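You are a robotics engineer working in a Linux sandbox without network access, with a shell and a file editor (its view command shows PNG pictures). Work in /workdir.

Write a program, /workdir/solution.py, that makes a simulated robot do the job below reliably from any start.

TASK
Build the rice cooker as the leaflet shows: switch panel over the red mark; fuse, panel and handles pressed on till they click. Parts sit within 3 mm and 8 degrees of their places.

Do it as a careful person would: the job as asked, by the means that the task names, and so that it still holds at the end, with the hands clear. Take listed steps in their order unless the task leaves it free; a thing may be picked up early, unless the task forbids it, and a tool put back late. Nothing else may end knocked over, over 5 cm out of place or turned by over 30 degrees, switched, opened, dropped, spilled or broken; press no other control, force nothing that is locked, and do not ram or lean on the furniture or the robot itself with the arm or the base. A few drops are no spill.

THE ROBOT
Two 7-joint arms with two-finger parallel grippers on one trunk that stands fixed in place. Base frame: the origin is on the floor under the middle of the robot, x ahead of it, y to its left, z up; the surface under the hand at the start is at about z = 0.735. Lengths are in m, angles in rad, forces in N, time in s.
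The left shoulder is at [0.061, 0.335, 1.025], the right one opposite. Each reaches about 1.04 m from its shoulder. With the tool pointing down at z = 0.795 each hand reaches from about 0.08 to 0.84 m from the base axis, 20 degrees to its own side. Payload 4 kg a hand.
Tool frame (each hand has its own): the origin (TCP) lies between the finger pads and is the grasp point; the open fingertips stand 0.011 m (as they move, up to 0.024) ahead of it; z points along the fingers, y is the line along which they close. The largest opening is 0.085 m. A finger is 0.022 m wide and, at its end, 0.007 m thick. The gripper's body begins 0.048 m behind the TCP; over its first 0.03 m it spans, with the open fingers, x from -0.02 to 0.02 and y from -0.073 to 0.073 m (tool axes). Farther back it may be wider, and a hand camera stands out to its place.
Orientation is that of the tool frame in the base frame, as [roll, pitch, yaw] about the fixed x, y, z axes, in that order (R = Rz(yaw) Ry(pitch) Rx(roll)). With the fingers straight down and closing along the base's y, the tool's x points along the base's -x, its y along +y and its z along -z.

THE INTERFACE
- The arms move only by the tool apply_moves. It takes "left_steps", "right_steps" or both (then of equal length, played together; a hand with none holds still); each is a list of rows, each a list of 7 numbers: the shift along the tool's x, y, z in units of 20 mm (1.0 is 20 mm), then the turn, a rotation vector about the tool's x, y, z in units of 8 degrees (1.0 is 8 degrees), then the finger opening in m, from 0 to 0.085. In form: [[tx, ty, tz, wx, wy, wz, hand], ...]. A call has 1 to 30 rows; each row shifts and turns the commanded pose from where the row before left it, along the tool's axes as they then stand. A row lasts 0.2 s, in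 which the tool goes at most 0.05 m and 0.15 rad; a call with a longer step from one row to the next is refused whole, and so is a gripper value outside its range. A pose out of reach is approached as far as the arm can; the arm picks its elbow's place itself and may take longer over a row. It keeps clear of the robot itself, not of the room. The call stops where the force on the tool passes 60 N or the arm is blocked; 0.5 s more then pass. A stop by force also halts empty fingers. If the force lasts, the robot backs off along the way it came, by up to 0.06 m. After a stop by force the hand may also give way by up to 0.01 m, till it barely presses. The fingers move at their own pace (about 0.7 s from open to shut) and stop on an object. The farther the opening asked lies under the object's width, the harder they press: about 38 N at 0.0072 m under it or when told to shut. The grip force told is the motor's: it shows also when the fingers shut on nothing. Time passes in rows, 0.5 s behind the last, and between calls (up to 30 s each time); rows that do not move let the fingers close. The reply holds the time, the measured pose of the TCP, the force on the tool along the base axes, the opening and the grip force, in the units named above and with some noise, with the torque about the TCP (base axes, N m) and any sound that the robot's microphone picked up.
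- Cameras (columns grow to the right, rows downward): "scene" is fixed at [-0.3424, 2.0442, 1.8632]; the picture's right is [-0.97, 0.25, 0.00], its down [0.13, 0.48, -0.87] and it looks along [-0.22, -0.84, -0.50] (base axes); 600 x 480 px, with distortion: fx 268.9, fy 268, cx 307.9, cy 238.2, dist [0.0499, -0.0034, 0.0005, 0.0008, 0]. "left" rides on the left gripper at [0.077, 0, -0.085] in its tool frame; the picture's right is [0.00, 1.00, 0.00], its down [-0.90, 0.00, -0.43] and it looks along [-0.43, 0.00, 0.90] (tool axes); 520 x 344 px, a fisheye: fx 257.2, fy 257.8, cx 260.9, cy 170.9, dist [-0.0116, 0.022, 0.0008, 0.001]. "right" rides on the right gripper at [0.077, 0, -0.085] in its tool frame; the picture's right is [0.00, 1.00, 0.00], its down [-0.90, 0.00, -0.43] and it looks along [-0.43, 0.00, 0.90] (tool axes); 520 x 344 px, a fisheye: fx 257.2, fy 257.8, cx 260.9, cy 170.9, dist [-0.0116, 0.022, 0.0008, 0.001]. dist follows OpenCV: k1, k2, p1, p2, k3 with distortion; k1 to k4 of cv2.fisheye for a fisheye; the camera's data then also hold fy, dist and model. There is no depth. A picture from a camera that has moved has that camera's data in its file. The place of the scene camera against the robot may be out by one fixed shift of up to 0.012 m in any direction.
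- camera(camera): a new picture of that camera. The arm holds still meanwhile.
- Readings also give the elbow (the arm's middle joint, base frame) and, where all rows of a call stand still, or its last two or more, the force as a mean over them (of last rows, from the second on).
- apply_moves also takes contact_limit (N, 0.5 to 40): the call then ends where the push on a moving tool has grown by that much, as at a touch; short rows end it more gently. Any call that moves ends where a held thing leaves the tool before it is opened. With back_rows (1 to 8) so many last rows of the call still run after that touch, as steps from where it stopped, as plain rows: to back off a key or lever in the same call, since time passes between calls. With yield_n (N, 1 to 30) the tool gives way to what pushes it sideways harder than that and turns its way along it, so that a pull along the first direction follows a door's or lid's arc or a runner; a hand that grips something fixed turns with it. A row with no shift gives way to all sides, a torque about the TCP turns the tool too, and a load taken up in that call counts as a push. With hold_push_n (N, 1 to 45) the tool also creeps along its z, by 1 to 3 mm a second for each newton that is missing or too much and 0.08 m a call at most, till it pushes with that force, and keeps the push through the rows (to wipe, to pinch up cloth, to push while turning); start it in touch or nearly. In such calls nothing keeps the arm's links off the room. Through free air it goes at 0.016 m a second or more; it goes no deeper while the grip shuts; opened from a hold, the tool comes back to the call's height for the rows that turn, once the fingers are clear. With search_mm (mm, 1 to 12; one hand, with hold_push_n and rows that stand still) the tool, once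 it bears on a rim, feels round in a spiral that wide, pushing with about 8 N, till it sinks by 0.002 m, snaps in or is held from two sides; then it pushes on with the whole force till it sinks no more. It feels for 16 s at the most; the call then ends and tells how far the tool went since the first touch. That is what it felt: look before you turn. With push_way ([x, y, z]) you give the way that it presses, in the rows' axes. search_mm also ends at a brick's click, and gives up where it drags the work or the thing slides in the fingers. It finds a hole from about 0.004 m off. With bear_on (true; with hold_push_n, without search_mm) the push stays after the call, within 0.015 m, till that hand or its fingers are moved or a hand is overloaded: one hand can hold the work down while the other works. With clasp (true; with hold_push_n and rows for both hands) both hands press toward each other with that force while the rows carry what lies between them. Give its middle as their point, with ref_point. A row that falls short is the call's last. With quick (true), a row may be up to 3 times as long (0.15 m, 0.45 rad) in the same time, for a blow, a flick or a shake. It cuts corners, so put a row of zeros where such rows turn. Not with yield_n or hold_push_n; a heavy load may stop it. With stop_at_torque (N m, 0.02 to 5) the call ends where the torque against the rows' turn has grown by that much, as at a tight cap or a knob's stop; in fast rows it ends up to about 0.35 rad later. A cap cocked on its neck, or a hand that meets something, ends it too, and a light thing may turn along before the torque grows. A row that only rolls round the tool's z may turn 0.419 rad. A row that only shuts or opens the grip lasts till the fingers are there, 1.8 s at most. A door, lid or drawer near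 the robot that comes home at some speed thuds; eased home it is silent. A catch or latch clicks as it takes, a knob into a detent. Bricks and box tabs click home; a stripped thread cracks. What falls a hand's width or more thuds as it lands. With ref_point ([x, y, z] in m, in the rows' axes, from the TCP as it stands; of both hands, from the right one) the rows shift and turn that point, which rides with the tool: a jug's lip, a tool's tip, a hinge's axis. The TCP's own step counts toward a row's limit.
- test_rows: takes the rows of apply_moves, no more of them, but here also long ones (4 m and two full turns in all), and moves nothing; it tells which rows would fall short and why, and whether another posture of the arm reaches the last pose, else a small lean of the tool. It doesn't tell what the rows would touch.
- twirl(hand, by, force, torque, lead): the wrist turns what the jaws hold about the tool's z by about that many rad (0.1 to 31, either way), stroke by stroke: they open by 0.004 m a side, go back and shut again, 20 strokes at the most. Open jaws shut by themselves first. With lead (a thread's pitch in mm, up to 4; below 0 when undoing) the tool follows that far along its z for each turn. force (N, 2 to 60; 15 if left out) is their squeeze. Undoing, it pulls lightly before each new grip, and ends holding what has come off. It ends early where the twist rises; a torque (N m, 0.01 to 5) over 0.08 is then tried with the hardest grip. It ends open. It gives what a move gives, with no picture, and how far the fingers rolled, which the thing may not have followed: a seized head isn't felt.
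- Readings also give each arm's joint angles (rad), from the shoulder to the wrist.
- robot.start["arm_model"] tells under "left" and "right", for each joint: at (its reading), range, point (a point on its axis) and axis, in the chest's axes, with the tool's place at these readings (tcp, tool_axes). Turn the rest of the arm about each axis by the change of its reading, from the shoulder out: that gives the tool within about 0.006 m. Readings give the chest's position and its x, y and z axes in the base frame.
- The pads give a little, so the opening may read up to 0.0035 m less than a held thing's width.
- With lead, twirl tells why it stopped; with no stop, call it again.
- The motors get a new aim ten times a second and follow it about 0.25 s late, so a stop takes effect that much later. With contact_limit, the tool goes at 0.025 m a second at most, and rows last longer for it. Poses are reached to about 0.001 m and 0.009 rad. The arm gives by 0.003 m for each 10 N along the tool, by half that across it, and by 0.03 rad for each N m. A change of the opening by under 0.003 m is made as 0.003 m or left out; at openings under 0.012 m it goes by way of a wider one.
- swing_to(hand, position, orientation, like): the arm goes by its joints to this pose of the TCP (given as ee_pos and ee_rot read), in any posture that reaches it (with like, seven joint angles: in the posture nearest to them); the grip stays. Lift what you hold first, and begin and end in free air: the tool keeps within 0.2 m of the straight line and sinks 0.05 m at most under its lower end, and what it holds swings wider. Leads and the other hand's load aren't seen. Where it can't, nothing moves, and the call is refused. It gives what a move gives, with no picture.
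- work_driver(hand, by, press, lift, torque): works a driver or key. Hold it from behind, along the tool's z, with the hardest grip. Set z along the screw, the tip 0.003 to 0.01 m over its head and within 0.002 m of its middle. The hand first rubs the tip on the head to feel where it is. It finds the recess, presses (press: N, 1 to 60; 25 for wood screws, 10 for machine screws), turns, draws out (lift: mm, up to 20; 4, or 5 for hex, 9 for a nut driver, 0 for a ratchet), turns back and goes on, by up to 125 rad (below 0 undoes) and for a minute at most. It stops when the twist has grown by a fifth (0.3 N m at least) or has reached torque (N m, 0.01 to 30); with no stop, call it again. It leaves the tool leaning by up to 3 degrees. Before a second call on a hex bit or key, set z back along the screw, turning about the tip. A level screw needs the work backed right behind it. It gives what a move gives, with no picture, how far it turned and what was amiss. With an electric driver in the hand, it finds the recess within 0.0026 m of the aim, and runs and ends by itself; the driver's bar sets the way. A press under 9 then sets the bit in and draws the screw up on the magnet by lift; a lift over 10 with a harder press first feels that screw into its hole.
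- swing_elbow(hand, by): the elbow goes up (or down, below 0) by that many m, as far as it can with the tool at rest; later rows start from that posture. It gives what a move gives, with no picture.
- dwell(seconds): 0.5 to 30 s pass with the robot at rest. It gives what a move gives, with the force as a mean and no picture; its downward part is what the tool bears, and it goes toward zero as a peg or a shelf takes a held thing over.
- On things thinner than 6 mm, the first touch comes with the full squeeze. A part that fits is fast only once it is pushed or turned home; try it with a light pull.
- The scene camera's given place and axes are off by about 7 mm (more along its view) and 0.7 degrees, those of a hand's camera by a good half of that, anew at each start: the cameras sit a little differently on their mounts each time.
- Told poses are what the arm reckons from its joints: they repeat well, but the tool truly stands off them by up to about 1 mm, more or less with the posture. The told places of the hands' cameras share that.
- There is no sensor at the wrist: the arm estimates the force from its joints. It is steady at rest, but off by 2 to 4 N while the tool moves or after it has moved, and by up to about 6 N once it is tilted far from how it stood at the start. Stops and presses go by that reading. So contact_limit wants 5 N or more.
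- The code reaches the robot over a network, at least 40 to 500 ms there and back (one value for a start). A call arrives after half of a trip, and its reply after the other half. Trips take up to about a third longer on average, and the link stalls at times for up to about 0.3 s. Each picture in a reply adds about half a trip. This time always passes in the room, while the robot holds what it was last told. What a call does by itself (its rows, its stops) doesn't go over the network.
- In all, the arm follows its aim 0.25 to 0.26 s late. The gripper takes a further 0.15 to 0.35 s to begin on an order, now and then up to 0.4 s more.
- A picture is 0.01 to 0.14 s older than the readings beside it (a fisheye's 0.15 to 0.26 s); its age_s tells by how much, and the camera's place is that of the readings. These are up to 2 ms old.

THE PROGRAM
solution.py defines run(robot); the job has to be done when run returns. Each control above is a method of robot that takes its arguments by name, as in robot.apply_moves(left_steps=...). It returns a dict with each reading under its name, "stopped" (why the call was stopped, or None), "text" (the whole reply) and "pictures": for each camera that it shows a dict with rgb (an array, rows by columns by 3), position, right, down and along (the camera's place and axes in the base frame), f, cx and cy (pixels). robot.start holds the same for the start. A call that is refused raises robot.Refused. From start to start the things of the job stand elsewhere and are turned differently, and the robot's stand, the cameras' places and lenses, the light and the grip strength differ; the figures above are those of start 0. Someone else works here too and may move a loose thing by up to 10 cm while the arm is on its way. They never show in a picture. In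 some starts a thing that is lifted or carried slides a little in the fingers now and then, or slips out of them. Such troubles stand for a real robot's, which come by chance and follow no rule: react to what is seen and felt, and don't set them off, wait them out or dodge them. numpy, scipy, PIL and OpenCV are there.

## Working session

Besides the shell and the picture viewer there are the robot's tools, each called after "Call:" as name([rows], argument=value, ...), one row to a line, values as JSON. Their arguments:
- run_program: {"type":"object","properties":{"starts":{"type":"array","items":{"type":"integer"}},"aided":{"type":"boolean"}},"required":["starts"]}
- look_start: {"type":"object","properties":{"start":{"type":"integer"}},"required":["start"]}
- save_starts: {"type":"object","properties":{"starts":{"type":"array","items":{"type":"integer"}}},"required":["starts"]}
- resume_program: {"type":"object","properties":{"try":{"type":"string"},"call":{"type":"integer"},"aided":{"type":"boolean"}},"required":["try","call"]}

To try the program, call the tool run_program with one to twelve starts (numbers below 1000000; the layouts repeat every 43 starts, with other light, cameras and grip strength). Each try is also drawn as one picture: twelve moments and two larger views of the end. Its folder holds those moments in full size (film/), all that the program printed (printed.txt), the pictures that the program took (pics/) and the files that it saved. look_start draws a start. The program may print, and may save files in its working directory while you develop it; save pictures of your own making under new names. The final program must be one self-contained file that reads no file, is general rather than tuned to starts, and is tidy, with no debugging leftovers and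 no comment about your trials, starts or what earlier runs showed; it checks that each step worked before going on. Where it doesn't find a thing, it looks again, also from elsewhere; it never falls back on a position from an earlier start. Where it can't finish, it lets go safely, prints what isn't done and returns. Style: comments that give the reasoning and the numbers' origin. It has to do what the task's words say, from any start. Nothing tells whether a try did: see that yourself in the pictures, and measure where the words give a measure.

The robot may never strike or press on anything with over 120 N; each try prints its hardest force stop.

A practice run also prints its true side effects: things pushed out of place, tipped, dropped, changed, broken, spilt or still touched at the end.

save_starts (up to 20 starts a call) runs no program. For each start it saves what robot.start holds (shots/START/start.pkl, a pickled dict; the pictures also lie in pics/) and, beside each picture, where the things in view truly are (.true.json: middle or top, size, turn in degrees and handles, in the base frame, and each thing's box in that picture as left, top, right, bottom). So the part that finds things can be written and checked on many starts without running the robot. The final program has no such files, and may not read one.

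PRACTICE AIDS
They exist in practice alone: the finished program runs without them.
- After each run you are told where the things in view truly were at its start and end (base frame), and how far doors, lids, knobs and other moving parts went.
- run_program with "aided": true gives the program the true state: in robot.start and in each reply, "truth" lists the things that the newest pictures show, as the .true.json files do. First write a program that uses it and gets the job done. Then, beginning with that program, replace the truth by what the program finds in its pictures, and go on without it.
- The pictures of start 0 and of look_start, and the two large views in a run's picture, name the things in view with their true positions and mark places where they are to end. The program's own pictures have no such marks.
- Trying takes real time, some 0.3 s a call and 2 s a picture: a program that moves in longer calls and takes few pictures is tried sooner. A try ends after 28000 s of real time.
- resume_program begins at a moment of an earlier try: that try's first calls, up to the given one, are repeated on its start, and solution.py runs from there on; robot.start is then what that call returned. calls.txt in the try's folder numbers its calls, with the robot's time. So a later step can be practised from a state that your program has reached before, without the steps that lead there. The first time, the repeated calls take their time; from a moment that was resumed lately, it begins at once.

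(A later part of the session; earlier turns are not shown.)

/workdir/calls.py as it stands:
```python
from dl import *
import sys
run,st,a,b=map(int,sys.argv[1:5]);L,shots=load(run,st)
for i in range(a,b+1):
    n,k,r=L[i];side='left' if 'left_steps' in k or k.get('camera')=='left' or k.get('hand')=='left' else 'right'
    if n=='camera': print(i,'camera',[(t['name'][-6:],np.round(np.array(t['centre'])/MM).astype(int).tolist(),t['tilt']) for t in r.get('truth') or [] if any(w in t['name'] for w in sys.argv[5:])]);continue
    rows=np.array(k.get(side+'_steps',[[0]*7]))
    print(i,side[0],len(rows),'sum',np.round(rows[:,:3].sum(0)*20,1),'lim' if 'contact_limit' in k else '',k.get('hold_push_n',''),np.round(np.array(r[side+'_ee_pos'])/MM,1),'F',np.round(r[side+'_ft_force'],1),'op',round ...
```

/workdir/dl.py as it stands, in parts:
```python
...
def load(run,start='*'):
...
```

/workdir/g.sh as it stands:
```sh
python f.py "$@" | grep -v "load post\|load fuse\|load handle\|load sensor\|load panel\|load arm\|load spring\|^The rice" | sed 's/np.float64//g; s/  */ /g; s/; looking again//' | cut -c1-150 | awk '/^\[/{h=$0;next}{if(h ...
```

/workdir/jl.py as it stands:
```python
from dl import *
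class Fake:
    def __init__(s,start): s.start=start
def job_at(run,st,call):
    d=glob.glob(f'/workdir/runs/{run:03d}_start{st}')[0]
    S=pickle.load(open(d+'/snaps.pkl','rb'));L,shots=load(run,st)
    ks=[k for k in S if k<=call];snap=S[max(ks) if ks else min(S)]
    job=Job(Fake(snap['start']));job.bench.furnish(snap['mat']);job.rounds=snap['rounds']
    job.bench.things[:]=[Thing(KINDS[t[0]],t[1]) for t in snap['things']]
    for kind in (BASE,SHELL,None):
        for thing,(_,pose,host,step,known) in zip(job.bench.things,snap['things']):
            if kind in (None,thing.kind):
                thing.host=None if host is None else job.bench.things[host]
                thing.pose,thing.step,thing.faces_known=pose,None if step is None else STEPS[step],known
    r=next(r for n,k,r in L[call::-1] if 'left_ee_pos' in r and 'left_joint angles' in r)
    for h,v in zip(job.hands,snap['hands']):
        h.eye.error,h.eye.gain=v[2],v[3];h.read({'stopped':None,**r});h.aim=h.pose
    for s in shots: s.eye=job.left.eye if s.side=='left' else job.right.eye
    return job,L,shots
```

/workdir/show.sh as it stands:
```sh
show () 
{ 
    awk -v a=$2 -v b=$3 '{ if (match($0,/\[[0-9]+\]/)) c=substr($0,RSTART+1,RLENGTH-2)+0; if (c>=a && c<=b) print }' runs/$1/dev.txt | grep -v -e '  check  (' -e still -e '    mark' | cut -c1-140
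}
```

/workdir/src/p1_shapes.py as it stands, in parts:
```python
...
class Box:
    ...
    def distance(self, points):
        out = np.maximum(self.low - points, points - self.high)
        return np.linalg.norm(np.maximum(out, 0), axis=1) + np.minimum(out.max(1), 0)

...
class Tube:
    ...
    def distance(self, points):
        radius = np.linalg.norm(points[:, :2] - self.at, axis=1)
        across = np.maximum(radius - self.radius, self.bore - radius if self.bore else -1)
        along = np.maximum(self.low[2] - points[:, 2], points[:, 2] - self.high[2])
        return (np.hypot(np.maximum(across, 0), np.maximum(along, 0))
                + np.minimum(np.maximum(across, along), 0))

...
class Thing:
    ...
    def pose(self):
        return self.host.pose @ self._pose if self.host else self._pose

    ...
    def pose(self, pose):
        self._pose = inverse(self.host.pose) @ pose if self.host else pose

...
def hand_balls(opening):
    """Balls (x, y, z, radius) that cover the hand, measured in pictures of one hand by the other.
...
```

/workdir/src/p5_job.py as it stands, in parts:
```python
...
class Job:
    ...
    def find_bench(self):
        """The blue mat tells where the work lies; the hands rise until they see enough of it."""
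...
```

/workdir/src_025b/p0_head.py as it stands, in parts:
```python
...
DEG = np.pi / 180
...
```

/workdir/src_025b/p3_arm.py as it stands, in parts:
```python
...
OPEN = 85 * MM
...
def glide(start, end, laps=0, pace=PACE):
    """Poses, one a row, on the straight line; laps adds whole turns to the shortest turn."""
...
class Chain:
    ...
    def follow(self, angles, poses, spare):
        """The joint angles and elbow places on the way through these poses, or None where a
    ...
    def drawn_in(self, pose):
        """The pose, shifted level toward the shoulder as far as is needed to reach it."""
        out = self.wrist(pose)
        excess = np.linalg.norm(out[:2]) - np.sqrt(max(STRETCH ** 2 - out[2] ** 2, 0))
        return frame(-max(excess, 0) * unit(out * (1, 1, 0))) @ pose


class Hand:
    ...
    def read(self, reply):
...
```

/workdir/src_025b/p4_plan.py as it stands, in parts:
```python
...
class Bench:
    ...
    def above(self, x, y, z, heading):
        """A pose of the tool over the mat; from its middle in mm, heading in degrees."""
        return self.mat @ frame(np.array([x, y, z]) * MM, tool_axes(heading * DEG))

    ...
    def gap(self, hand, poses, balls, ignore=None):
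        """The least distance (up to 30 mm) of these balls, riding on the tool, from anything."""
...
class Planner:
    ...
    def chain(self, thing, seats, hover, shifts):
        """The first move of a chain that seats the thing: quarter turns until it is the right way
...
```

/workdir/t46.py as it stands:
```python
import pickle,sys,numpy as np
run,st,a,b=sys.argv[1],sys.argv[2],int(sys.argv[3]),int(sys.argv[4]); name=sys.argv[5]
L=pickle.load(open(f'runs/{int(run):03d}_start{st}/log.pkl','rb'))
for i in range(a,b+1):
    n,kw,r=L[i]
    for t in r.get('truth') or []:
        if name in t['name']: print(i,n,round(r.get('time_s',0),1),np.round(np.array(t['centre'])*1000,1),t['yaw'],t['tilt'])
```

Call:
run_program(starts=[89,129,130,131,133,134,135,136,137,138,139,140], aided=true)

```text
start 89: the program ran to its end; ended at 1300 s after 716 calls; force stops 0; side effects: none; picture: runs/026_start89/film.png
truly, at the start (base frame, m): rice cooker base middle [0.605, -0.081, 0.748], turned -96.0 degrees; ceramic post middle [0.447, -0.101, 0.746], turned 25.0 degrees; ceramic post middle [0.332, -0.259, 0.746], turned 54.0 degrees; ceramic post middle [0.48, -0.181, 0.746], turned 170.0 degrees; switch arm middle [0.358, -0.116, 0.739], turned -62.0 degrees; heating plate middle [0.342, 0.119, 0.745], turned 111.0 degrees; pot sensor middle [0.433, -0.219, 0.743], turned 137.0 degrees; rice cooker shell middle [0.685, 0.155, 0.785], turned -82.0 degrees; inner pot middle [0.711, -0.359, 0.78], turned -89.0 degrees; rice cooker lid middle [0.528, -0.36, 0.756], turned -90.0 degrees; thermal fuse middle [0.732, -0.108, 0.741], turned -44.0 degrees; switch panel middle [0.658, -0.202, 0.763], turned 2.0 degrees; side handle middle [0.732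, -0.18, 0.744], turned -162.0 degrees; side handle middle [0.547, -0.218, 0.744], turned -99.0 degrees; steel thumb nut middle [0.535, 0.313, 0.741], turned -90.0 degrees; steel thumb nut middle [0.48, 0.313, 0.741], turned -90.0 degrees
truly, at the end (base frame, m): rice cooker base middle [0.605, -0.081, 0.748], turned -96.0 degrees; rice cooker shell middle [0.596, -0.081, 0.801], turned -93.0 degrees; rice cooker lid middle [0.605, -0.081, 0.877], turned -92.0 degrees; switch panel middle [0.514, -0.077, 0.787], turned -93.0 degrees; side handle middle [0.601, -0.175, 0.83], turned -93.0 degrees; motor end bell middle [0.525, 0.393, 0.754], turned 0.0 degrees; motor stator middle [0.525, 0.478, 0.753], turned 0.0 degrees; steel thumb nut middle [0.48, 0.313, 0.741], turned -90.0 degrees; spacer sleeve middle [0.48, 0.543, 0.741], turned -90.0 degrees; steel thumb nut middle [0.535, 0.313, 0.741], turned -90.0 degrees; front fan guard middle [0.7, 0.371, 0.754], turned 0.0 degrees; motor rotor middle [0.755, 0.508, 0.8], turned -90.0 degrees; guard cap middle [0.755, 0.581, 0.742], turned -90.0 degrees
end 716 1300 left 0

start 129: the program ran to its end; ended at 1109 s after 722 calls; force stops 0; side effects: none; picture: runs/026_start129/film.png
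truly, at the start (base frame, m): rice cooker base middle [0.624, -0.098, 0.748], turned -98.0 degrees; ceramic post middle [0.381, 0.036, 0.746], turned 8.0 degrees; ceramic post middle [0.437, 0.021, 0.746], turned 138.0 degrees; ceramic post middle [0.518, -0.237, 0.746], turned 51.0 degrees; switch arm middle [0.391, -0.163, 0.739], turned -162.0 degrees; sensor spring middle [0.652, -0.223, 0.741], turned 68.0 degrees; heating plate middle [0.386, 0.161, 0.745], turned -135.0 degrees; pot sensor middle [0.754, -0.19, 0.743], turned -153.0 degrees; rice cooker shell middle [0.608, 0.116, 0.785], turned -89.0 degrees; inner pot middle [0.715, -0.36, 0.78], turned -90.0 degrees; rice cooker lid middle [0.464, -0.358, 0.756], turned -97.0 degrees; thermal fuse middle [0.753, -0.068, 0.741], turned 67.0 degrees; switch panel middle [0.482, -0.07, 0.743], turned -115.0 degrees; side handle middle [0.373, -0.073, 0.744], turned -145.0 degrees; side handle middle [0.596, -0.262, 0.744], turned -42.0 degrees; steel thumb nut middle [0.48, 0.313, 0.741], turned -90.0 degrees
truly, at the end (base frame, m): rice cooker base middle [0.624, -0.099, 0.748], turned -97.0 degrees; heating plate middle [0.625, -0.098, 0.764], turned -98.0 degrees; pot sensor middle [0.625, -0.099, 0.771], turned -157.0 degrees; rice cooker shell middle [0.616, -0.097, 0.801], turned -97.0 degrees; inner pot middle [0.626, -0.098, 0.818], turned -97.0 degrees; rice cooker lid middle [0.626, -0.098, 0.877], turned -103.0 degrees; switch panel middle [0.535, -0.087, 0.787], turned -97.0 degrees; side handle middle [0.637, -0.004, 0.83], turned -97.0 degrees; side handle middle [0.614, -0.192, 0.83], turned -97.0 degrees; motor end bell middle [0.525, 0.393, 0.754], turned 0.0 degrees; motor stator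 middle [0.525, 0.478, 0.753], turned 0.0 degrees; front fan guard middle [0.7, 0.371, 0.754], turned 0.0 degrees; motor rotor middle [0.755, 0.508, 0.8], turned -90.0 degrees; guard cap middle [0.755, 0.581, 0.742], turned -90.0 degrees
end 722 1108 left 0

start 130: the program ran to its end; ended at 1075 s after 678 calls; force stops 0; side effects: none; picture: runs/026_start130/film.png
truly, at the start (base frame, m): rice cooker base middle [0.595, -0.164, 0.748], turned 1.0 degrees; ceramic post middle [0.392, -0.033, 0.746], turned 78.0 degrees; ceramic post middle [0.69, -0.047, 0.746], turned 53.0 degrees; ceramic post middle [0.366, -0.095, 0.746], turned 35.0 degrees; switch arm middle [0.547, 0.071, 0.739], turned -54.0 degrees; sensor spring middle [0.592, -0.04, 0.741], turned 89.0 degrees; heating plate middle [0.407, 0.203, 0.745], turned -178.0 degrees; pot sensor middle [0.446, -0.092, 0.743], turned 178.0 degrees; rice cooker shell middle [0.701, 0.13, 0.785], turned -90.0 degrees; inner pot middle [0.707, -0.378, 0.78], turned -94.0 degrees; rice cooker lid middle [0.524, -0.355, 0.756], turned -94.0 degrees; switch panel middle [0.738, -0.236, 0.743], turned -87.0 degrees; side handle middle [0.464, -0.222, 0.744], turned 87.0 degrees; side handle middle [0.506, 0.007, 0.744], turned 104.0 degrees; steel thumb nut middle [0.535, 0.313, 0.741], turned -90.0 degrees; steel thumb nut middle [0.48, 0.313, 0.741], turned -90.0 degrees
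truly, at the end (base frame, m): rice cooker base middle [0.595, -0.164, 0.748], turned 2.0 degrees; heating plate middle [0.596, -0.162, 0.764], turned -118.0 degrees; pot sensor middle [0.595, -0.162, 0.771], turned -175.0 degrees; rice cooker shell middle [0.597, -0.171, 0.801], turned 3.0 degrees; inner pot middle [0.596, -0.162, 0.818], turned -91.0 degrees; rice cooker lid middle [0.596, -0.162, 0.877], turned -92.0 degrees; switch panel middle [0.6, -0.254, 0.787], turned 2.0 degrees; side handle middle [0.502, -0.166, 0.83], turned -179.0 degrees; motor end bell middle [0.525, 0.393, 0.754], turned 0.0 degrees; motor stator middle [0.525, 0.478, 0.753], turned 0.0 degrees; steel thumb nut middle [0.48, 0.313, 0.741], turned -90.0 degrees; steel thumb nut middle [0.535, 0.313, 0.741], turned -90.0 degrees; front fan guard middle [0.7, 0.371, 0.754], turned 0.0 degrees; motor rotor middle [0.755, 0.508, 0.8], turned -90.0 degrees; guard cap middle [0.755, 0.581, 0.742], turned -90.0 degrees
end 678 1075 left 0

start 131: the program ran to its end; ended at 1176 s after 682 calls; force stops 0; side effects: none; picture: runs/026_start131/film.png
truly, at the start (base frame, m): rice cooker base middle [0.635, -0.089, 0.748], turned -86.0 degrees; ceramic post middle [0.405, 0.075, 0.746], turned 158.0 degrees; ceramic post middle [0.752, -0.171, 0.746], turned 128.0 degrees; ceramic post middle [0.775, -0.044, 0.746], turned -128.0 degrees; switch arm middle [0.49, -0.24, 0.739], turned -2.0 degrees; sensor spring middle [0.683, -0.223, 0.741], turned 172.0 degrees; heating plate middle [0.471, 0.179, 0.745], turned -178.0 degrees; pot sensor middle [0.373, -0.185, 0.743], turned -18.0 degrees; rice cooker shell middle [0.675, 0.123, 0.785], turned -88.0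 degrees; inner pot middle [0.715, -0.384, 0.78], turned -90.0 degrees; rice cooker lid middle [0.465, -0.403, 0.756], turned 152.0 degrees; thermal fuse middle [0.447, 0.047, 0.741], turned -175.0 degrees; switch panel middle [0.547, -0.223, 0.743], turned -95.0 degrees; side handle middle [0.751, -0.247, 0.744], turned -133.0 degrees; side handle middle [0.44, -0.154, 0.744], turned 139.0 degrees; steel thumb nut middle [0.535, 0.313, 0.741], turned -90.0 degrees
truly, at the end (base frame, m): rice cooker base middle [0.635, -0.089, 0.748], turned -86.0 degrees; heating plate middle [0.636, -0.09, 0.764], turned 154.0 degrees; pot sensor middle [0.635, -0.09, 0.771], turned -16.0 degrees; rice cooker shell middle [0.626, -0.09, 0.801], turned -86.0 degrees; rice cooker lid middle [0.635, -0.09, 0.877], turned 156.0 degrees; switch panel middle [0.544, -0.096, 0.787], turned -85.0 degrees; side handle middle [0.628, 0.005, 0.83], turned 94.0 degrees; motor end bell middle [0.525, 0.393, 0.754], turned 0.0 degrees; motor stator middle [0.525, 0.478, 0.753], turned 0.0 degrees; front fan guard middle [0.7, 0.371, 0.754], turned 0.0 degrees; motor rotor middle [0.755, 0.508, 0.8], turned -90.0 degrees; guard cap middle [0.755, 0.581, 0.742], turned -90.0 degrees
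end 682 1176 left 0

start 133: the program ran to its end; ended at 1288 s after 737 calls; force stops 0; side effects: none; picture: runs/026_start133/film.png
truly, at the start (base frame, m): rice cooker base middle [0.659, -0.142, 0.748], turned -96.0 degrees; ceramic post middle [0.605, -0.006, 0.746], turned 8.0 degrees; ceramic post middle [0.523, -0.007, 0.746], turned -91.0 degrees; ceramic post middle [0.455, -0.049, 0.746], turned -43.0 degrees; switch arm middle [0.44, -0.19, 0.739], turned -30.0 degrees; sensor spring middle [0.792, -0.131, 0.741], turned 58.0 degrees; heating plate middle [0.508, 0.124, 0.745], turned -146.0 degrees; pot sensor middle [0.81, -0.295, 0.743], turned 108.0 degrees; rice cooker shell middle [0.751, 0.08, 0.785], turned -90.0 degrees; inner pot middle [0.738, -0.428, 0.78], turned -95.0 degrees; rice cooker lid middle [0.463, -0.388, 0.756], turned -140.0 degrees; thermal fuse middle [0.799, -0.067, 0.741], turned -113.0 degrees; switch panel middle [0.517, -0.215, 0.743], turned 54.0 degrees; side handle middle [0.527, -0.118, 0.744], turned -25.0 degrees; side handle middle [0.732, -0.288, 0.744], turned 139.0 degrees; steel thumb nut middle [0.53, 0.263, 0.741], turned -90.0 degrees
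truly, at the end (base frame, m): rice cooker base middle [0.659, -0.142, 0.748], turned -96.0 degrees; heating plate middle [0.66, -0.142, 0.764], turned -96.0 degrees; pot sensor middle [0.659, -0.142, 0.771], turned 107.0 degrees; rice cooker shell middle [0.651, -0.141, 0.801], turned -96.0 degrees; inner pot middle [0.66, -0.141, 0.818], turned -101.0 degrees; rice cooker lid middle [0.66, -0.142, 0.877], turned -149.0 degrees; switch panel middle [0.569, -0.132, 0.787], turned -95.0 degrees; side handle middle [0.67, -0.048, 0.83], turned 84.0 degrees; side handle middle [0.65, -0.236, 0.83], turned -96.0 degrees; motor end bell middle [0.575, 0.343, 0.754], turned 0.0 degrees; motor stator middle [0.575, 0.428, 0.753], turned 0.0 degrees; front fan guard middle [0.75, 0.321, 0.754], turned 0.0 degrees; motor rotor middle [0.805, 0.458, 0.8], turned -90.0 degrees; guard cap middle [0.805, 0.531, 0.742], turned -90.0 degrees
end 737 1288 left 0

start 134: the program ran to its end; ended at 944 s after 605 calls; force stops 0; side effects: none; picture: runs/026_start134/film.png
truly, at the start (base frame, m): rice cooker base middle [0.605, -0.098, 0.748], turned -90.0 degrees; ceramic post middle [0.44, -0.114, 0.746], turned 84.0 degrees; ceramic post middle [0.575, -0.228, 0.746], turned 152.0 degrees; ceramic post middle [0.45, 0.055, 0.746], turned 47.0 degrees; switch arm middle [0.364, -0.139, 0.739], turned 25.0 degrees; sensor spring middle [0.724, -0.014, 0.741], turned -44.0 degrees; heating plate middle [0.445, 0.185, 0.745], turned -67.0 degrees; pot sensor middle [0.745, -0.146, 0.743], turned -49.0 degrees; rice cooker shell middle [0.693, 0.14, 0.785], turned -91.0 degrees; inner pot middle [0.708, -0.368, 0.78], turned -91.0 degrees; rice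 cooker lid middle [0.354, -0.349, 0.756], turned 92.0 degrees; thermal fuse middle [0.536, 0.035, 0.741], turned 4.0 degrees; switch panel middle [0.72, -0.236, 0.743], turned 137.0 degrees; side handle middle [0.435, -0.018, 0.744], turned 13.0 degrees; side handle middle [0.508, -0.222, 0.744], turned -63.0 degrees; steel thumb nut middle [0.48, 0.313, 0.741], turned -90.0 degrees
truly, at the end (base frame, m): rice cooker base middle [0.605, -0.098, 0.748], turned -90.0 degrees; heating plate middle [0.605, -0.098, 0.764], turned -90.0 degrees; rice cooker shell middle [0.595, -0.098, 0.801], turned -91.0 degrees; inner pot middle [0.604, -0.098, 0.818], turned -93.0 degrees; rice cooker lid middle [0.605, -0.097, 0.877], turned 91.0 degrees; switch panel middle [0.513, -0.097, 0.787], turned -91.0 degrees; motor end bell middle [0.525, 0.393, 0.754], turned 0.0 degrees; motor stator middle [0.525, 0.478, 0.753], turned 0.0 degrees; steel thumb nut middle [0.535, 0.313, 0.741], turned -90.0 degrees; front fan guard middle [0.7, 0.371, 0.754], turned 0.0 degrees; motor rotor middle [0.755, 0.508, 0.8], turned -90.0 degrees; guard cap middle [0.755, 0.581, 0.742], turned -90.0 degrees
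end 605 944 left 0

start 135: the program ran to its end; ended at 1391 s after 845 calls; force stops 0; side effects: none; picture: runs/026_start135/film.png
truly, at the start (base frame, m): rice cooker base middle [0.614, -0.105, 0.748], turned -90.0 degrees; ceramic post middle [0.508, -0.083, 0.746], turned 165.0 degrees; ceramic post middle [0.388, -0.126, 0.746], turned -87.0 degrees; ceramic post middle [0.734, -0.249, 0.746], turned 50.0 degrees; switch arm middle [0.477, -0.192, 0.739], turned -114.0 degrees; sensor spring middle [0.408, -0.022, 0.741], turned -162.0 degrees; heating plate middle [0.474, 0.191, 0.745], turned 12.0 degrees; pot sensor middle [0.746, -0.088, 0.743], turned 18.0 degrees; rice cooker shell middle [0.679, 0.161, 0.785], turned -86.0 degrees; inner pot middle [0.687, -0.376, 0.78], turned -97.0 degrees; rice cooker lid middle [0.427, -0.351, 0.756], turned 137.0 degrees; thermal fuse middle [0.615, 0.018, 0.741], turned 176.0 degrees; switch panel middle [0.681, -0.244, 0.743], turned 167.0 degrees; side handle middle [0.458, 0.05, 0.744], turned 78.0 degrees; side handle middle [0.603, -0.24, 0.744], turned 120.0 degrees; steel thumb nut middle [0.535, 0.313, 0.741], turned -90.0 degrees
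truly, at the end (base frame, m): rice cooker base middle [0.615, -0.105, 0.748], turned -91.0 degrees; heating plate middle [0.616, -0.105, 0.764], turned 29.0 degrees; pot sensor middle [0.615, -0.105, 0.771], turned 19.0 degrees; rice cooker shell middle [0.607, -0.105, 0.801], turned -91.0 degrees; inner pot middle [0.616, -0.105, 0.818], turned -99.0 degrees; rice cooker lid middle [0.616, -0.105, 0.877], turned 135.0 degrees; switch panel middle [0.524, -0.103, 0.787], turned -91.0 degrees; side handle middle [0.618, -0.011, 0.83], turned 89.0 degrees; side handle middle [0.614, -0.2, 0.83], turned 89.0 degrees; motor end bell middle [0.525, 0.393, 0.754], turned 0.0 degrees; motor stator middle [0.525, 0.478, 0.753], turned 0.0 degrees; steel thumb nut middle [0.48, 0.313, 0.741], turned -90.0 degrees; steel thumb nut middle [0.535, 0.313, 0.741], turned -90.0 degrees; front fan guard middle [0.7, 0.371, 0.754], turned 0.0 degrees; motor rotor middle [0.755, 0.508, 0.8], turned -90.0 degrees; guard cap middle [0.755, 0.581, 0.742], turned -90.0 degrees
end 845 1390 left 0

start 136: the program ran to its end; ended at 1102 s after 681 calls; force stops 0; side effects: none; picture: runs/026_start136/film.png
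truly, at the start (base frame, m): rice cooker base middle [0.614, -0.105, 0.748], turned -90.0 degrees; ceramic post middle [0.4, 0.104, 0.746], turned -19.0 degrees; ceramic post middle [0.545, 0.109, 0.746], turned 28.0 degrees; ceramic post middle [0.72, 0.018, 0.746], turned -148.0 degrees; switch arm middle [0.485, -0.127, 0.739], turned -6.0 degrees; sensor spring middle [0.663, -0.218, 0.741], turned 94.0 degrees; heating plate middle [0.503, 0.208, 0.745], turned 171.0 degrees; pot sensor middle [0.518, -0.227, 0.743], turned -114.0 degrees; rice cooker shell middle [0.69, 0.159, 0.785], turned -90.0 degrees; inner pot middle [0.692, -0.365, 0.78], turned -102.0 degrees; rice cooker lid middle [0.343, -0.298, 0.756], turned -139.0 degrees; thermal fuse middle [0.76, -0.129, 0.741], turned -133.0 degrees; switch panel middle [0.768, -0.234, 0.743], turned -92.0 degrees; side handle middle [0.484, 0.048, 0.744], turned 127.0 degrees; side handle middle [0.416, -0.092, 0.744], turned 1.0 degrees; steel thumb nut middle [0.48, 0.313, 0.741], turned -90.0 degrees
truly, at the end (base frame, m): rice cooker base middle [0.614, -0.105, 0.748], turned -90.0 degrees; heating plate middle [0.615, -0.104, 0.764], turned -89.0 degrees; pot sensor middle [0.616, -0.105, 0.771], turned -113.0 degrees; rice cooker shell middle [0.606, -0.105, 0.801], turned -90.0 degrees; inner pot middle [0.615, -0.105, 0.818], turned -102.0 degrees; rice cooker lid middle [0.615, -0.105, 0.877], turned -154.0 degrees; switch panel middle [0.523, -0.105, 0.787], turned -90.0 degrees; side handle middle [0.615, -0.01, 0.83], turned 90.0 degrees; side handle middle [0.615, -0.199, 0.83], turned -90.0 degrees; motor end bell middle [0.525, 0.393, 0.754], turned 0.0 degrees; motor stator middle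 [0.525, 0.478, 0.753], turned 0.0 degrees; front fan guard middle [0.7, 0.371, 0.754], turned 0.0 degrees; motor rotor middle [0.755, 0.508, 0.8], turned -90.0 degrees; guard cap middle [0.755, 0.581, 0.742], turned -90.0 degrees
end 681 1102 left 0

start 137: the program ran to its end; ended at 1083 s after 651 calls; force stops 0; side effects: none; picture: runs/026_start137/film.png
truly, at the start (base frame, m): rice cooker base middle [0.667, -0.092, 0.748], turned -85.0 degrees; ceramic post middle [0.703, -0.248, 0.746], turned 163.0 degrees; ceramic post middle [0.525, 0.036, 0.746], turned -56.0 degrees; ceramic post middle [0.625, 0.025, 0.746], turned -84.0 degrees; switch arm middle [0.53, -0.102, 0.739], turned 35.0 degrees; sensor spring middle [0.663, -0.226, 0.741], turned 81.0 degrees; heating plate middle [0.411, 0.12, 0.745], turned 42.0 degrees; pot sensor middle [0.793, -0.138, 0.743], turned -96.0 degrees; rice cooker shell middle [0.751, 0.13, 0.785], turned -90.0 degrees; inner pot middle [0.74, -0.359, 0.78], turned -85.0 degrees; rice cooker lid middle [0.464, -0.278, 0.756], turned -102.0 degrees; switch panel middle [0.77, -0.222, 0.743], turned -40.0 degrees; side handle middle [0.59, 0.185, 0.744], turned -179.0 degrees; side handle middle [0.424, -0.14, 0.744], turned -143.0 degrees; steel thumb nut middle [0.53, 0.313, 0.741], turned -90.0 degrees; steel thumb nut middle [0.585, 0.313, 0.741], turned -90.0 degrees
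truly, at the end (base frame, m): rice cooker base middle [0.667, -0.092, 0.748], turned -85.0 degrees; heating plate middle [0.668, -0.093, 0.764], turned 35.0 degrees; pot sensor middle [0.668, -0.093, 0.771], turned -91.0 degrees; rice cooker shell middle [0.659, -0.094, 0.801], turned -85.0 degrees; inner pot middle [0.668, -0.092, 0.818], turned -79.0 degrees; rice cooker lid middle [0.669, -0.094, 0.877], turned -96.0 degrees; switch panel middle [0.577, -0.101, 0.787], turned -85.0 degrees; side handle middle [0.66, 0.001, 0.83], turned 95.0 degrees; side handle middle [0.676, -0.187, 0.83], turned -85.0 degrees; motor end bell middle [0.575, 0.393, 0.754], turned 0.0 degrees; motor stator middle [0.575, 0.478, 0.753], turned 0.0 degrees; front fan guard middle [0.75, 0.371, 0.754], turned 0.0 degrees; motor rotor middle [0.805, 0.508, 0.8], turned -90.0 degrees; guard cap middle [0.805, 0.581, 0.742], turned -90.0 degrees
end 651 1082 left 0

start 138: the program ran to its end; ended at 10 s after 3 calls; force stops 0; side effects: none; picture: runs/026_start138/film.png
truly, at the start (base frame, m): rice cooker base middle [0.614, -0.105, 0.748], turned -90.0 degrees; ceramic post middle [0.644, -0.235, 0.746], turned -75.0 degrees; ceramic post middle [0.364, 0.024, 0.746], turned 166.0 degrees; ceramic post middle [0.424, -0.09, 0.746], turned 111.0 degrees; switch arm middle [0.439, -0.152, 0.739], turned -116.0 degrees; sensor spring middle [0.714, -0.273, 0.741], turned -92.0 degrees; heating plate middle [0.442, 0.154, 0.745], turned 160.0 degrees; pot sensor middle [0.499, -0.05, 0.743], turned 8.0 degrees; rice cooker shell middle [0.694, 0.15, 0.785], turned -90.0 degrees; inner pot middle [0.674, -0.395, 0.78], turned 176.0 degrees; rice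 cooker lid middle [0.362, -0.341, 0.756], turned 0.0 degrees; thermal fuse middle [0.447, -0.015, 0.741], turned 141.0 degrees; switch panel middle [0.739, -0.155, 0.743], turned -68.0 degrees; side handle middle [0.372, -0.062, 0.744], turned 48.0 degrees; side handle middle [0.548, -0.227, 0.744], turned 130.0 degrees; steel thumb nut middle [0.48, 0.313, 0.741], turned -90.0 degrees
truly, at the end (base frame, m): rice cooker base middle [0.614, -0.105, 0.748], turned -90.0 degrees; ceramic post middle [0.644, -0.235, 0.746], turned -75.0 degrees; ceramic post middle [0.364, 0.024, 0.746], turned 166.0 degrees; ceramic post middle [0.424, -0.09, 0.746], turned 111.0 degrees; switch arm middle [0.439, -0.152, 0.739], turned -116.0 degrees; sensor spring middle [0.714, -0.273, 0.741], turned -92.0 degrees; heating plate middle [0.442, 0.154, 0.745], turned 160.0 degrees; pot sensor middle [0.499, -0.05, 0.743], turned 8.0 degrees; rice cooker shell middle [0.694, 0.15, 0.785], turned -90.0 degrees; inner pot middle [0.674, -0.395, 0.78], turned 176.0 degrees; rice cooker lid middle [0.362, -0.341, 0.756], turned 0.0 degrees; thermal fuse middle [0.447, -0.015, 0.741], turned 141.0 degrees; switch panel middle [0.739, -0.155, 0.743], turned -68.0 degrees; side handle middle [0.372, -0.062, 0.744], turned 48.0 degrees; side handle middle [0.548, -0.227, 0.744], turned 130.0 degrees; motor end bell middle [0.525, 0.393, 0.754], turned 0.0 degrees
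end 3 10 left 14

start 139: the program ran to its end; ended at 1320 s after 636 calls; force stops 0; side effects: none; picture: runs/026_start139/film.png
truly, at the start (base frame, m): rice cooker base middle [0.612, -0.104, 0.748], turned -93.0 degrees; ceramic post middle [0.745, -0.114, 0.746], turned 4.0 degrees; ceramic post middle [0.499, -0.056, 0.746], turned -108.0 degrees; ceramic post middle [0.413, 0.121, 0.746], turned -72.0 degrees; switch arm middle [0.379, -0.111, 0.739], turned 108.0 degrees; sensor spring middle [0.583, -0.222, 0.741], turned 7.0 degrees; heating plate middle [0.53, 0.161, 0.745], turned -90.0 degrees; pot sensor middle [0.7, -0.234, 0.743], turned -168.0 degrees; rice cooker shell middle [0.701, 0.13, 0.785], turned -90.0 degrees; inner pot middle [0.682, -0.389, 0.78], turned -89.0 degrees; rice cooker lid middle [0.373, -0.345, 0.756], turned 82.0 degrees; thermal fuse middle [0.761, -0.274, 0.741], turned 11.0 degrees; switch panel middle [0.481, -0.171, 0.743], turned -98.0 degrees; side handle middle [0.538, 0.034, 0.744], turned -8.0 degrees; side handle middle [0.507, -0.249, 0.744], turned 106.0 degrees; steel thumb nut middle [0.535, 0.313, 0.741], turned -90.0 degrees
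truly, at the end (base frame, m): rice cooker base middle [0.612, -0.103, 0.748], turned -93.0 degrees; switch arm middle [0.583, -0.101, 0.747], turned -93.0 degrees; heating plate middle [0.613, -0.102, 0.764], turned -92.0 degrees; pot sensor middle [0.612, -0.103, 0.771], turned -171.0 degrees; rice cooker shell middle [0.483, 0.359, 0.787], turned -86.0 degrees; inner pot middle [0.682, -0.389, 0.78], turned -89.0 degrees; rice cooker lid middle [0.373, -0.345, 0.756], turned 82.0 degrees; switch panel middle [0.481, -0.171, 0.743], turned -98.0 degrees; side handle middle [0.538, 0.034, 0.744], turned -8.0 degrees; side handle middle [0.507, -0.249, 0.744], turned 106.0 degrees; motor end bell middle [0.525, 0.393, 0.754], turned 0.0 degrees; motor stator middle [0.525, 0.478, 0.753], turned 0.0 degrees; front fan guard middle [0.7, 0.371, 0.754], turned 0.0 degrees; motor rotor middle [0.755, 0.508, 0.8], turned -90.0 degrees; guard cap middle [0.755, 0.581, 0.742], turned -90.0 degrees
end 636 1320 left 6

start 140: the program ran to its end; ended at 1298 s after 819 calls; force stops 0; side effects: none; picture: runs/026_start140/film.png
truly, at the start (base frame, m): rice cooker base middle [0.604, -0.101, 0.748], turned -96.0 degrees; ceramic post middle [0.459, -0.013, 0.746], turned -115.0 degrees; ceramic post middle [0.359, -0.006, 0.746], turned 171.0 degrees; ceramic post middle [0.341, 0.048, 0.746], turned 10.0 degrees; switch arm middle [0.745, -0.028, 0.739], turned 33.0 degrees; sensor spring middle [0.436, 0.049, 0.741], turned 142.0 degrees; heating plate middle [0.527, 0.15, 0.745], turned -92.0 degrees; pot sensor middle [0.743, -0.224, 0.743], turned -6.0 degrees; rice cooker shell middle [0.701, 0.13, 0.785], turned -90.0 degrees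; inner pot middle [0.68, -0.348, 0.78], turned -81.0 degrees; rice cooker lid middle [0.366, -0.244, 0.756], turned -75.0 degrees; thermal fuse middle [0.735, -0.103, 0.741], turned 80.0 degrees; switch panel middle [0.739, -0.171, 0.743], turned 27.0 degrees; side handle middle [0.447, -0.086, 0.744], turned -55.0 degrees; side handle middle [0.556, 0.045, 0.744], turned 35.0 degrees; steel thumb nut middle [0.535, 0.313, 0.741], turned -90.0 degrees
truly, at the end (base frame, m): rice cooker base middle [0.604, -0.101, 0.748], turned -96.0 degrees; rice cooker shell middle [0.595, -0.1, 0.801], turned -96.0 degrees; inner pot middle [0.604, -0.101, 0.818], turned -87.0 degrees; rice cooker lid middle [0.604, -0.102, 0.877], turned -81.0 degrees; switch panel middle [0.513, -0.091, 0.787], turned -96.0 degrees; side handle middle [0.615, -0.007, 0.83], turned 84.0 degrees; motor end bell middle [0.525, 0.393, 0.754], turned 0.0 degrees; motor stator middle [0.525, 0.478, 0.753], turned 0.0 degrees; front fan guard middle [0.7, 0.371, 0.754], turned 0.0 degrees; motor rotor middle [0.755, 0.508, 0.8], turned -90.0 degrees; guard cap middle [0.755, 0.581, 0.742], turned -90.0 degrees
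end 819 1298 left 0
```

```bash
cd /workdir && cat runs/026_start138/dev.txt | cut -c1-250; sh g.sh 26:139 | cut -c1-200 | tail -60
```

```text
the right hand has no clear way; looking again
the right hand has no clear way; looking again
the right hand has no clear way; looking again
the right hand has no clear way; looking again
the right hand has no clear way; looking again
the right hand has no clear way; looking again
the right hand has no clear way; looking again
Not mounted: ceramic post, ceramic post, ceramic post, thermal fuse, switch arm, sensor spring, heating plate, pot sensor, shell, side handle, side handle, switch panel, inner pot, lid
===== 026_start139
[45] t=108 ceramic post SEAT left w15 [498. -55. 746.] h-90 l0 -> [593. -67. 743.] h-92 l0
 [53] loose post 0.00/46 d[18.7 -8.1 0. ] r[0. 0. 0.] | t-e [-57.8 83.6 0. ] tilt 0
the ceramic post is not where it was
 search ceramic post [(0.87, 457, 21, 746, 0), (0.38, 443, -179, 743, 90), (0.36, 578, -175, 751, 90), (0.32, 594, 126, 762, 90)]
 found ceramic post 0.87 [457. 21. 746.] [0. 0. 1.]
[181] t=324 thermal fuse SEAT right w12 [361. -5. 743.] h-151 l0 -> [ 633. -143. 743.] h-92 l0
 [196] apply_moves stopped in row 6 (right hand): the held thing left the tool; the commanded pose is now the measured one {'open': (0.0851, 0.0045)}
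the thermal fuse has slipped out of the fingers
 search thermal fuse [(0.83, 492, -77, 743, 0), (0.72, 490, -76, 741, 90), (0.67, 496, -74, 748, 90), (0.58, 632, -143, 751, 0)]
 found thermal fuse 0.83 [492. -77. 743.] [0. 0. 1.]
 [225] loose fuse 1.00/72 d[-0.5 0.4 0. ] r[0. 0. 5.] | t-e [ 1.4 -0.9 0. ] tilt 0
[336] t=602 pot sensor SEAT right w25 [ 699. -233. 743.] h-135 l0 -> [ 612. -102. 768.] h-137 l0
 faces False z agree 1.0 y agree -1.0
[389] t=686 shell SEAT left w5 [708. 131. 785.] h-90 l0 -> [ 613. -103. 751.] h-92 l0
the shell has slipped out of the fingers
 search shell [(0.19, 612, -97, 801, 0)]
 search shell [(0.15, 613, -107, 801, 0), (0.13, 611, -102, 801, 0)]
the shell is not in sight
 search shell [(0.18, 607, -96, 801, 0)]
 search shell [(0.16, 613, -106, 801, 0), (0.12, 611, -102, 801, 0)]
the shell is not in sight
 search shell [(0.17, 613, -97, 801, 0), (0.16, 614, -96, 801, 0)]
 search shell [(0.16, 607, -102, 801, 0), (0.16, 619, -105, 801, 0)]
the shell is not in sight
 search shell [(0.18, 618, -112, 801, 0), (0.18, 616, -102, 801, 0), (0.17, 611, -99, 801, 0)]
 search shell [(0.14, 610, -102, 801, 0), (0.11, 609, -98, 801, 0)]
the shell is not in sight
 search shell [(0.17, 614, -96, 801, 0)]
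 search shell [(0.13, 611, -102, 801, 0), (0.12, 611, -102, 801, 0)]
the shell is not in sight
 search shell [(0.18, 614, -97, 801, 0)]
 search shell [(0.16, 613, -107, 801, 0), (0.12, 611, -102, 801, 0)]
the shell is not in sight
Not mounted: shell, side handle, side handle, switch panel, inner pot, lid
```

```bash
cd /workdir && . ./show.sh; show 026_start139 385 420 | cut -c1-200 | head -20; python calls.py 26 139 392 412 | cut -c1-170; python t46.py 26 139 398 412 shell; python calls.py 26 138 0 3;  python t46.py 26 138 0 3 zzz
```

```text
  [388] loose panel 0.97/94 d[ 0.9 -1.2  0. ] r[ 0.   0.  -0.2] | t-e [-0.2  1.1  0. ] tilt 90
  faces True z agree 1.0 y agree 1.0
[389] t=686 shell SEAT left w5 [708. 131. 785.] h-90 l0 -> [ 613. -103.  751.] h-92 l0
  [396] loose shell 0.86/351 d[ 0.2 -0.6  0. ] r[ 0.  0. -0.] | t-e [ 2.1 -0.8  0. ] tilt 0
  [401] load shell 0.87/278 d[-0.5 -0.1  1.7] r[ 0.3 -0.  -0.4] | t-e [-0.4  1.3 -1.3] tilt 1
the shell has slipped out of the fingers; looking again
392 l 8 sum [-283.9  208.5   21.4]   [629.4 132.2 884.8] F [ 1.3 -0.3  0.4] op 25.0 0  
393 camera []
394 l 1 sum [-0.3  0.   0.1]   [628.9 131.7 884.1] F [2.  0.1 0.4] op 25.0 0  
395 l 2 sum [0. 0. 0.]   [628.9 131.7 884.2] F [2.  0.  0.3] op 25.0 0  
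396 camera []
397 l 4 sum [-0.9  0.5 14.9]   [629.3 130.2 869. ] F [1.1 0.5 2.4] op 25.0 0  
398 l 10 sum [-0.   0.  29.9] lim  [629.3 130.2 838.7] F [1.3 2.  1. ] op 25.0 0  
399 l 2 sum [0. 0. 0.]   [629.4 130.3 839.6] F [1.2 1.7 1. ] op 4.5 24  
400 l 8 sum [  0.1   0.1 -20.7]   [628.7 130.4 860.1] F [ 1.3  1.  -2.6] op 4.5 25  
401 camera []
402 l 2 sum [ -0.  -0. -45.]   [628.6 130.4 906. ] F [ 0.5  1.1 -0.4] op 9.3 2  
403 camera []
404 camera []
405 l 8 sum [ 284.9 -209.    -0.5]   [420.8 414.  905.2] F [ 0.4  0.8 -1.4] op 4.8 25  
406 r 7 sum [-126.6  -75.7  -70.1]   [ 420.  -204.7  975.1] F [-1.3 -2.4  1.1] op 84.8 0  
407 camera []
408 r 5 sum [200.1  39.4   0.1]   [ 580.2 -335.8  975.1] F [-1.  -1.2  1.4] op 84.8 0  
409 camera []
410 r 7 sum [ 134.6 -106.3    0.1]   [ 689.4 -195.3  975.8] F [-0.7 -1.1  0.3] op 84.8 0  
411 camera []
412 r 6 sum [ -66.4 -219.1    0.2]   [ 469.8 -124.7  975.4] F [-0.2 -0.3  0.9] op 84.8 0  
398 apply_moves 705.5 [701. 130. 785.] -90.0 0
399 apply_moves 707.2 [699. 131. 785.] -90.0 0
400 apply_moves 709.5 [698. 131. 805.] -90.0 1
401 camera 0 [698. 131. 805.] -90.0 1
402 apply_moves 711.4 [672. 131. 820.] -90.0 26
403 camera 0 [677. 131. 821.] -90.0 22
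404 camera 0 [697. 131. 841.] -90.0 2
405 apply_moves 715.2 [483. 415. 830.] -90.0 8
406 apply_moves 717.4 [484. 415. 830.] -90.0 8
407 camera 0 [484. 415. 830.] -90.0 8
408 apply_moves 719.5 [483. 415. 830.] -90.0 8
409 camera 0 [484. 415. 830.] -90.0 8
410 apply_moves 722.0 [484. 415. 830.] -90.0 8
411 camera 0 [484. 415. 830.] -90.0 8
412 apply_moves 724.5 [483. 415. 830.] -90.0 8
0 r 1 sum [0 0 0]   [ 500.3 -413.9 1002.1] F [0. 0. 0.] op 85.3 0  
1 l 30 sum [-113.8  -38.8  127.8]   [418.7 376.9 920.4] F [ 0.2 -0.6 -1.3] op 85.3 0  
2 l 4 sum [ 34.3 -16.3  15.4]   [415.  414.8 905. ] F [-0.3  0.1 -0.1] op 85.3 0  
3 r 1 sum [0 0 0]   [ 500.2 -414.2 1002.3] F [ 0.9 -0.5  0. ] op 85.3 0  
```

View /workdir/runs/026_start139/film.png

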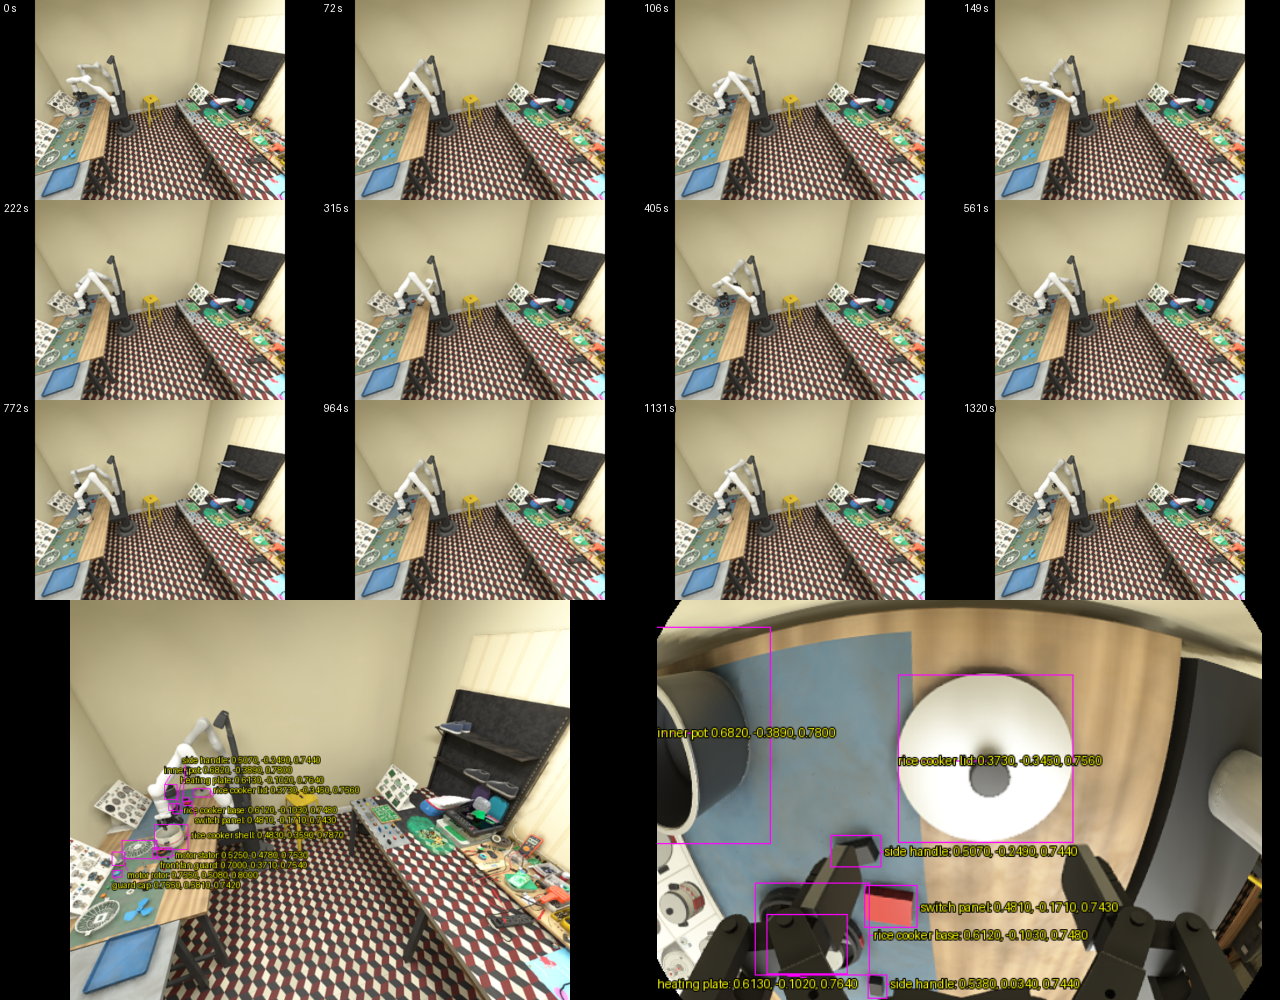

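```bash
cd /workdir && cat > t54.py <<'E'
from jl import *
L,shots=load(26,138)
job=Job(Fake(L[0][2]));job.find_bench()
b=job.bench;print(b.mat[:3,3],np.arctan2(b.mat[1,0],b.mat[0,0])/DEG)
h=job.right;print(h.angles,h.chain.limits.T,h.pose[:3,3])
h.read({'stopped':None,**L[3][2]});h.aim=h.pose
print(h.angles, L[3][2]['right_elbow'],L[0][2]['right_elbow'])
goal=h.chain.drawn_in(b.above(-140,-195,240,90))
print('gap',b.gap(h,[h.aim],hand_balls(OPEN)),b.gap(h,[goal],hand_balls(OPEN)))
for laps in(0,1,-1):
    r=h.chain.follow(h.angles,[*map(h.chain.drawn_in,glide(h.aim,goal,laps))],-.3)
    print(laps,r and (r[0],b.furniture[0].distance(r[1])))
print([ (n,k if n!='apply_moves' else '') for n,k,r in L])
E
python t54.py
```

```text
[ 0.615 -0.105  0.735] 0.0
[ 0.435  0.476  0.958  1.569 -0.4    1.304 -2.564] [[-3.0543 -2.1991 -3.0543  0.0349 -3.0543  0.     -3.0543]
 [ 3.0543  2.1991  3.0543  2.5307  3.0543  2.042   3.0543]] [ 0.5003 -0.4139  1.0021]
[ 0.195  0.393  0.56   1.56  -0.216  1.248 -2.742] [0.223, -0.3041, 1.412] [0.2431, -0.2539, 1.3959]
gap -0.016093510219379263 0.03
0 (array([ 0.206 ,  0.3232,  0.1834,  1.7101, -0.0646,  1.1141, -1.5746]), array([0.1853, 0.1849, 0.1845, 0.1842, 0.1838, 0.1835, 0.1831, 0.1829, 0.1827, 0.1825, 0.1824, 0.1823]))
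1 None
-1 None
[('start', {}), ('apply_moves', ''), ('apply_moves', ''), ('swing_elbow', {'hand': 'right', 'by': 0.2})]
```

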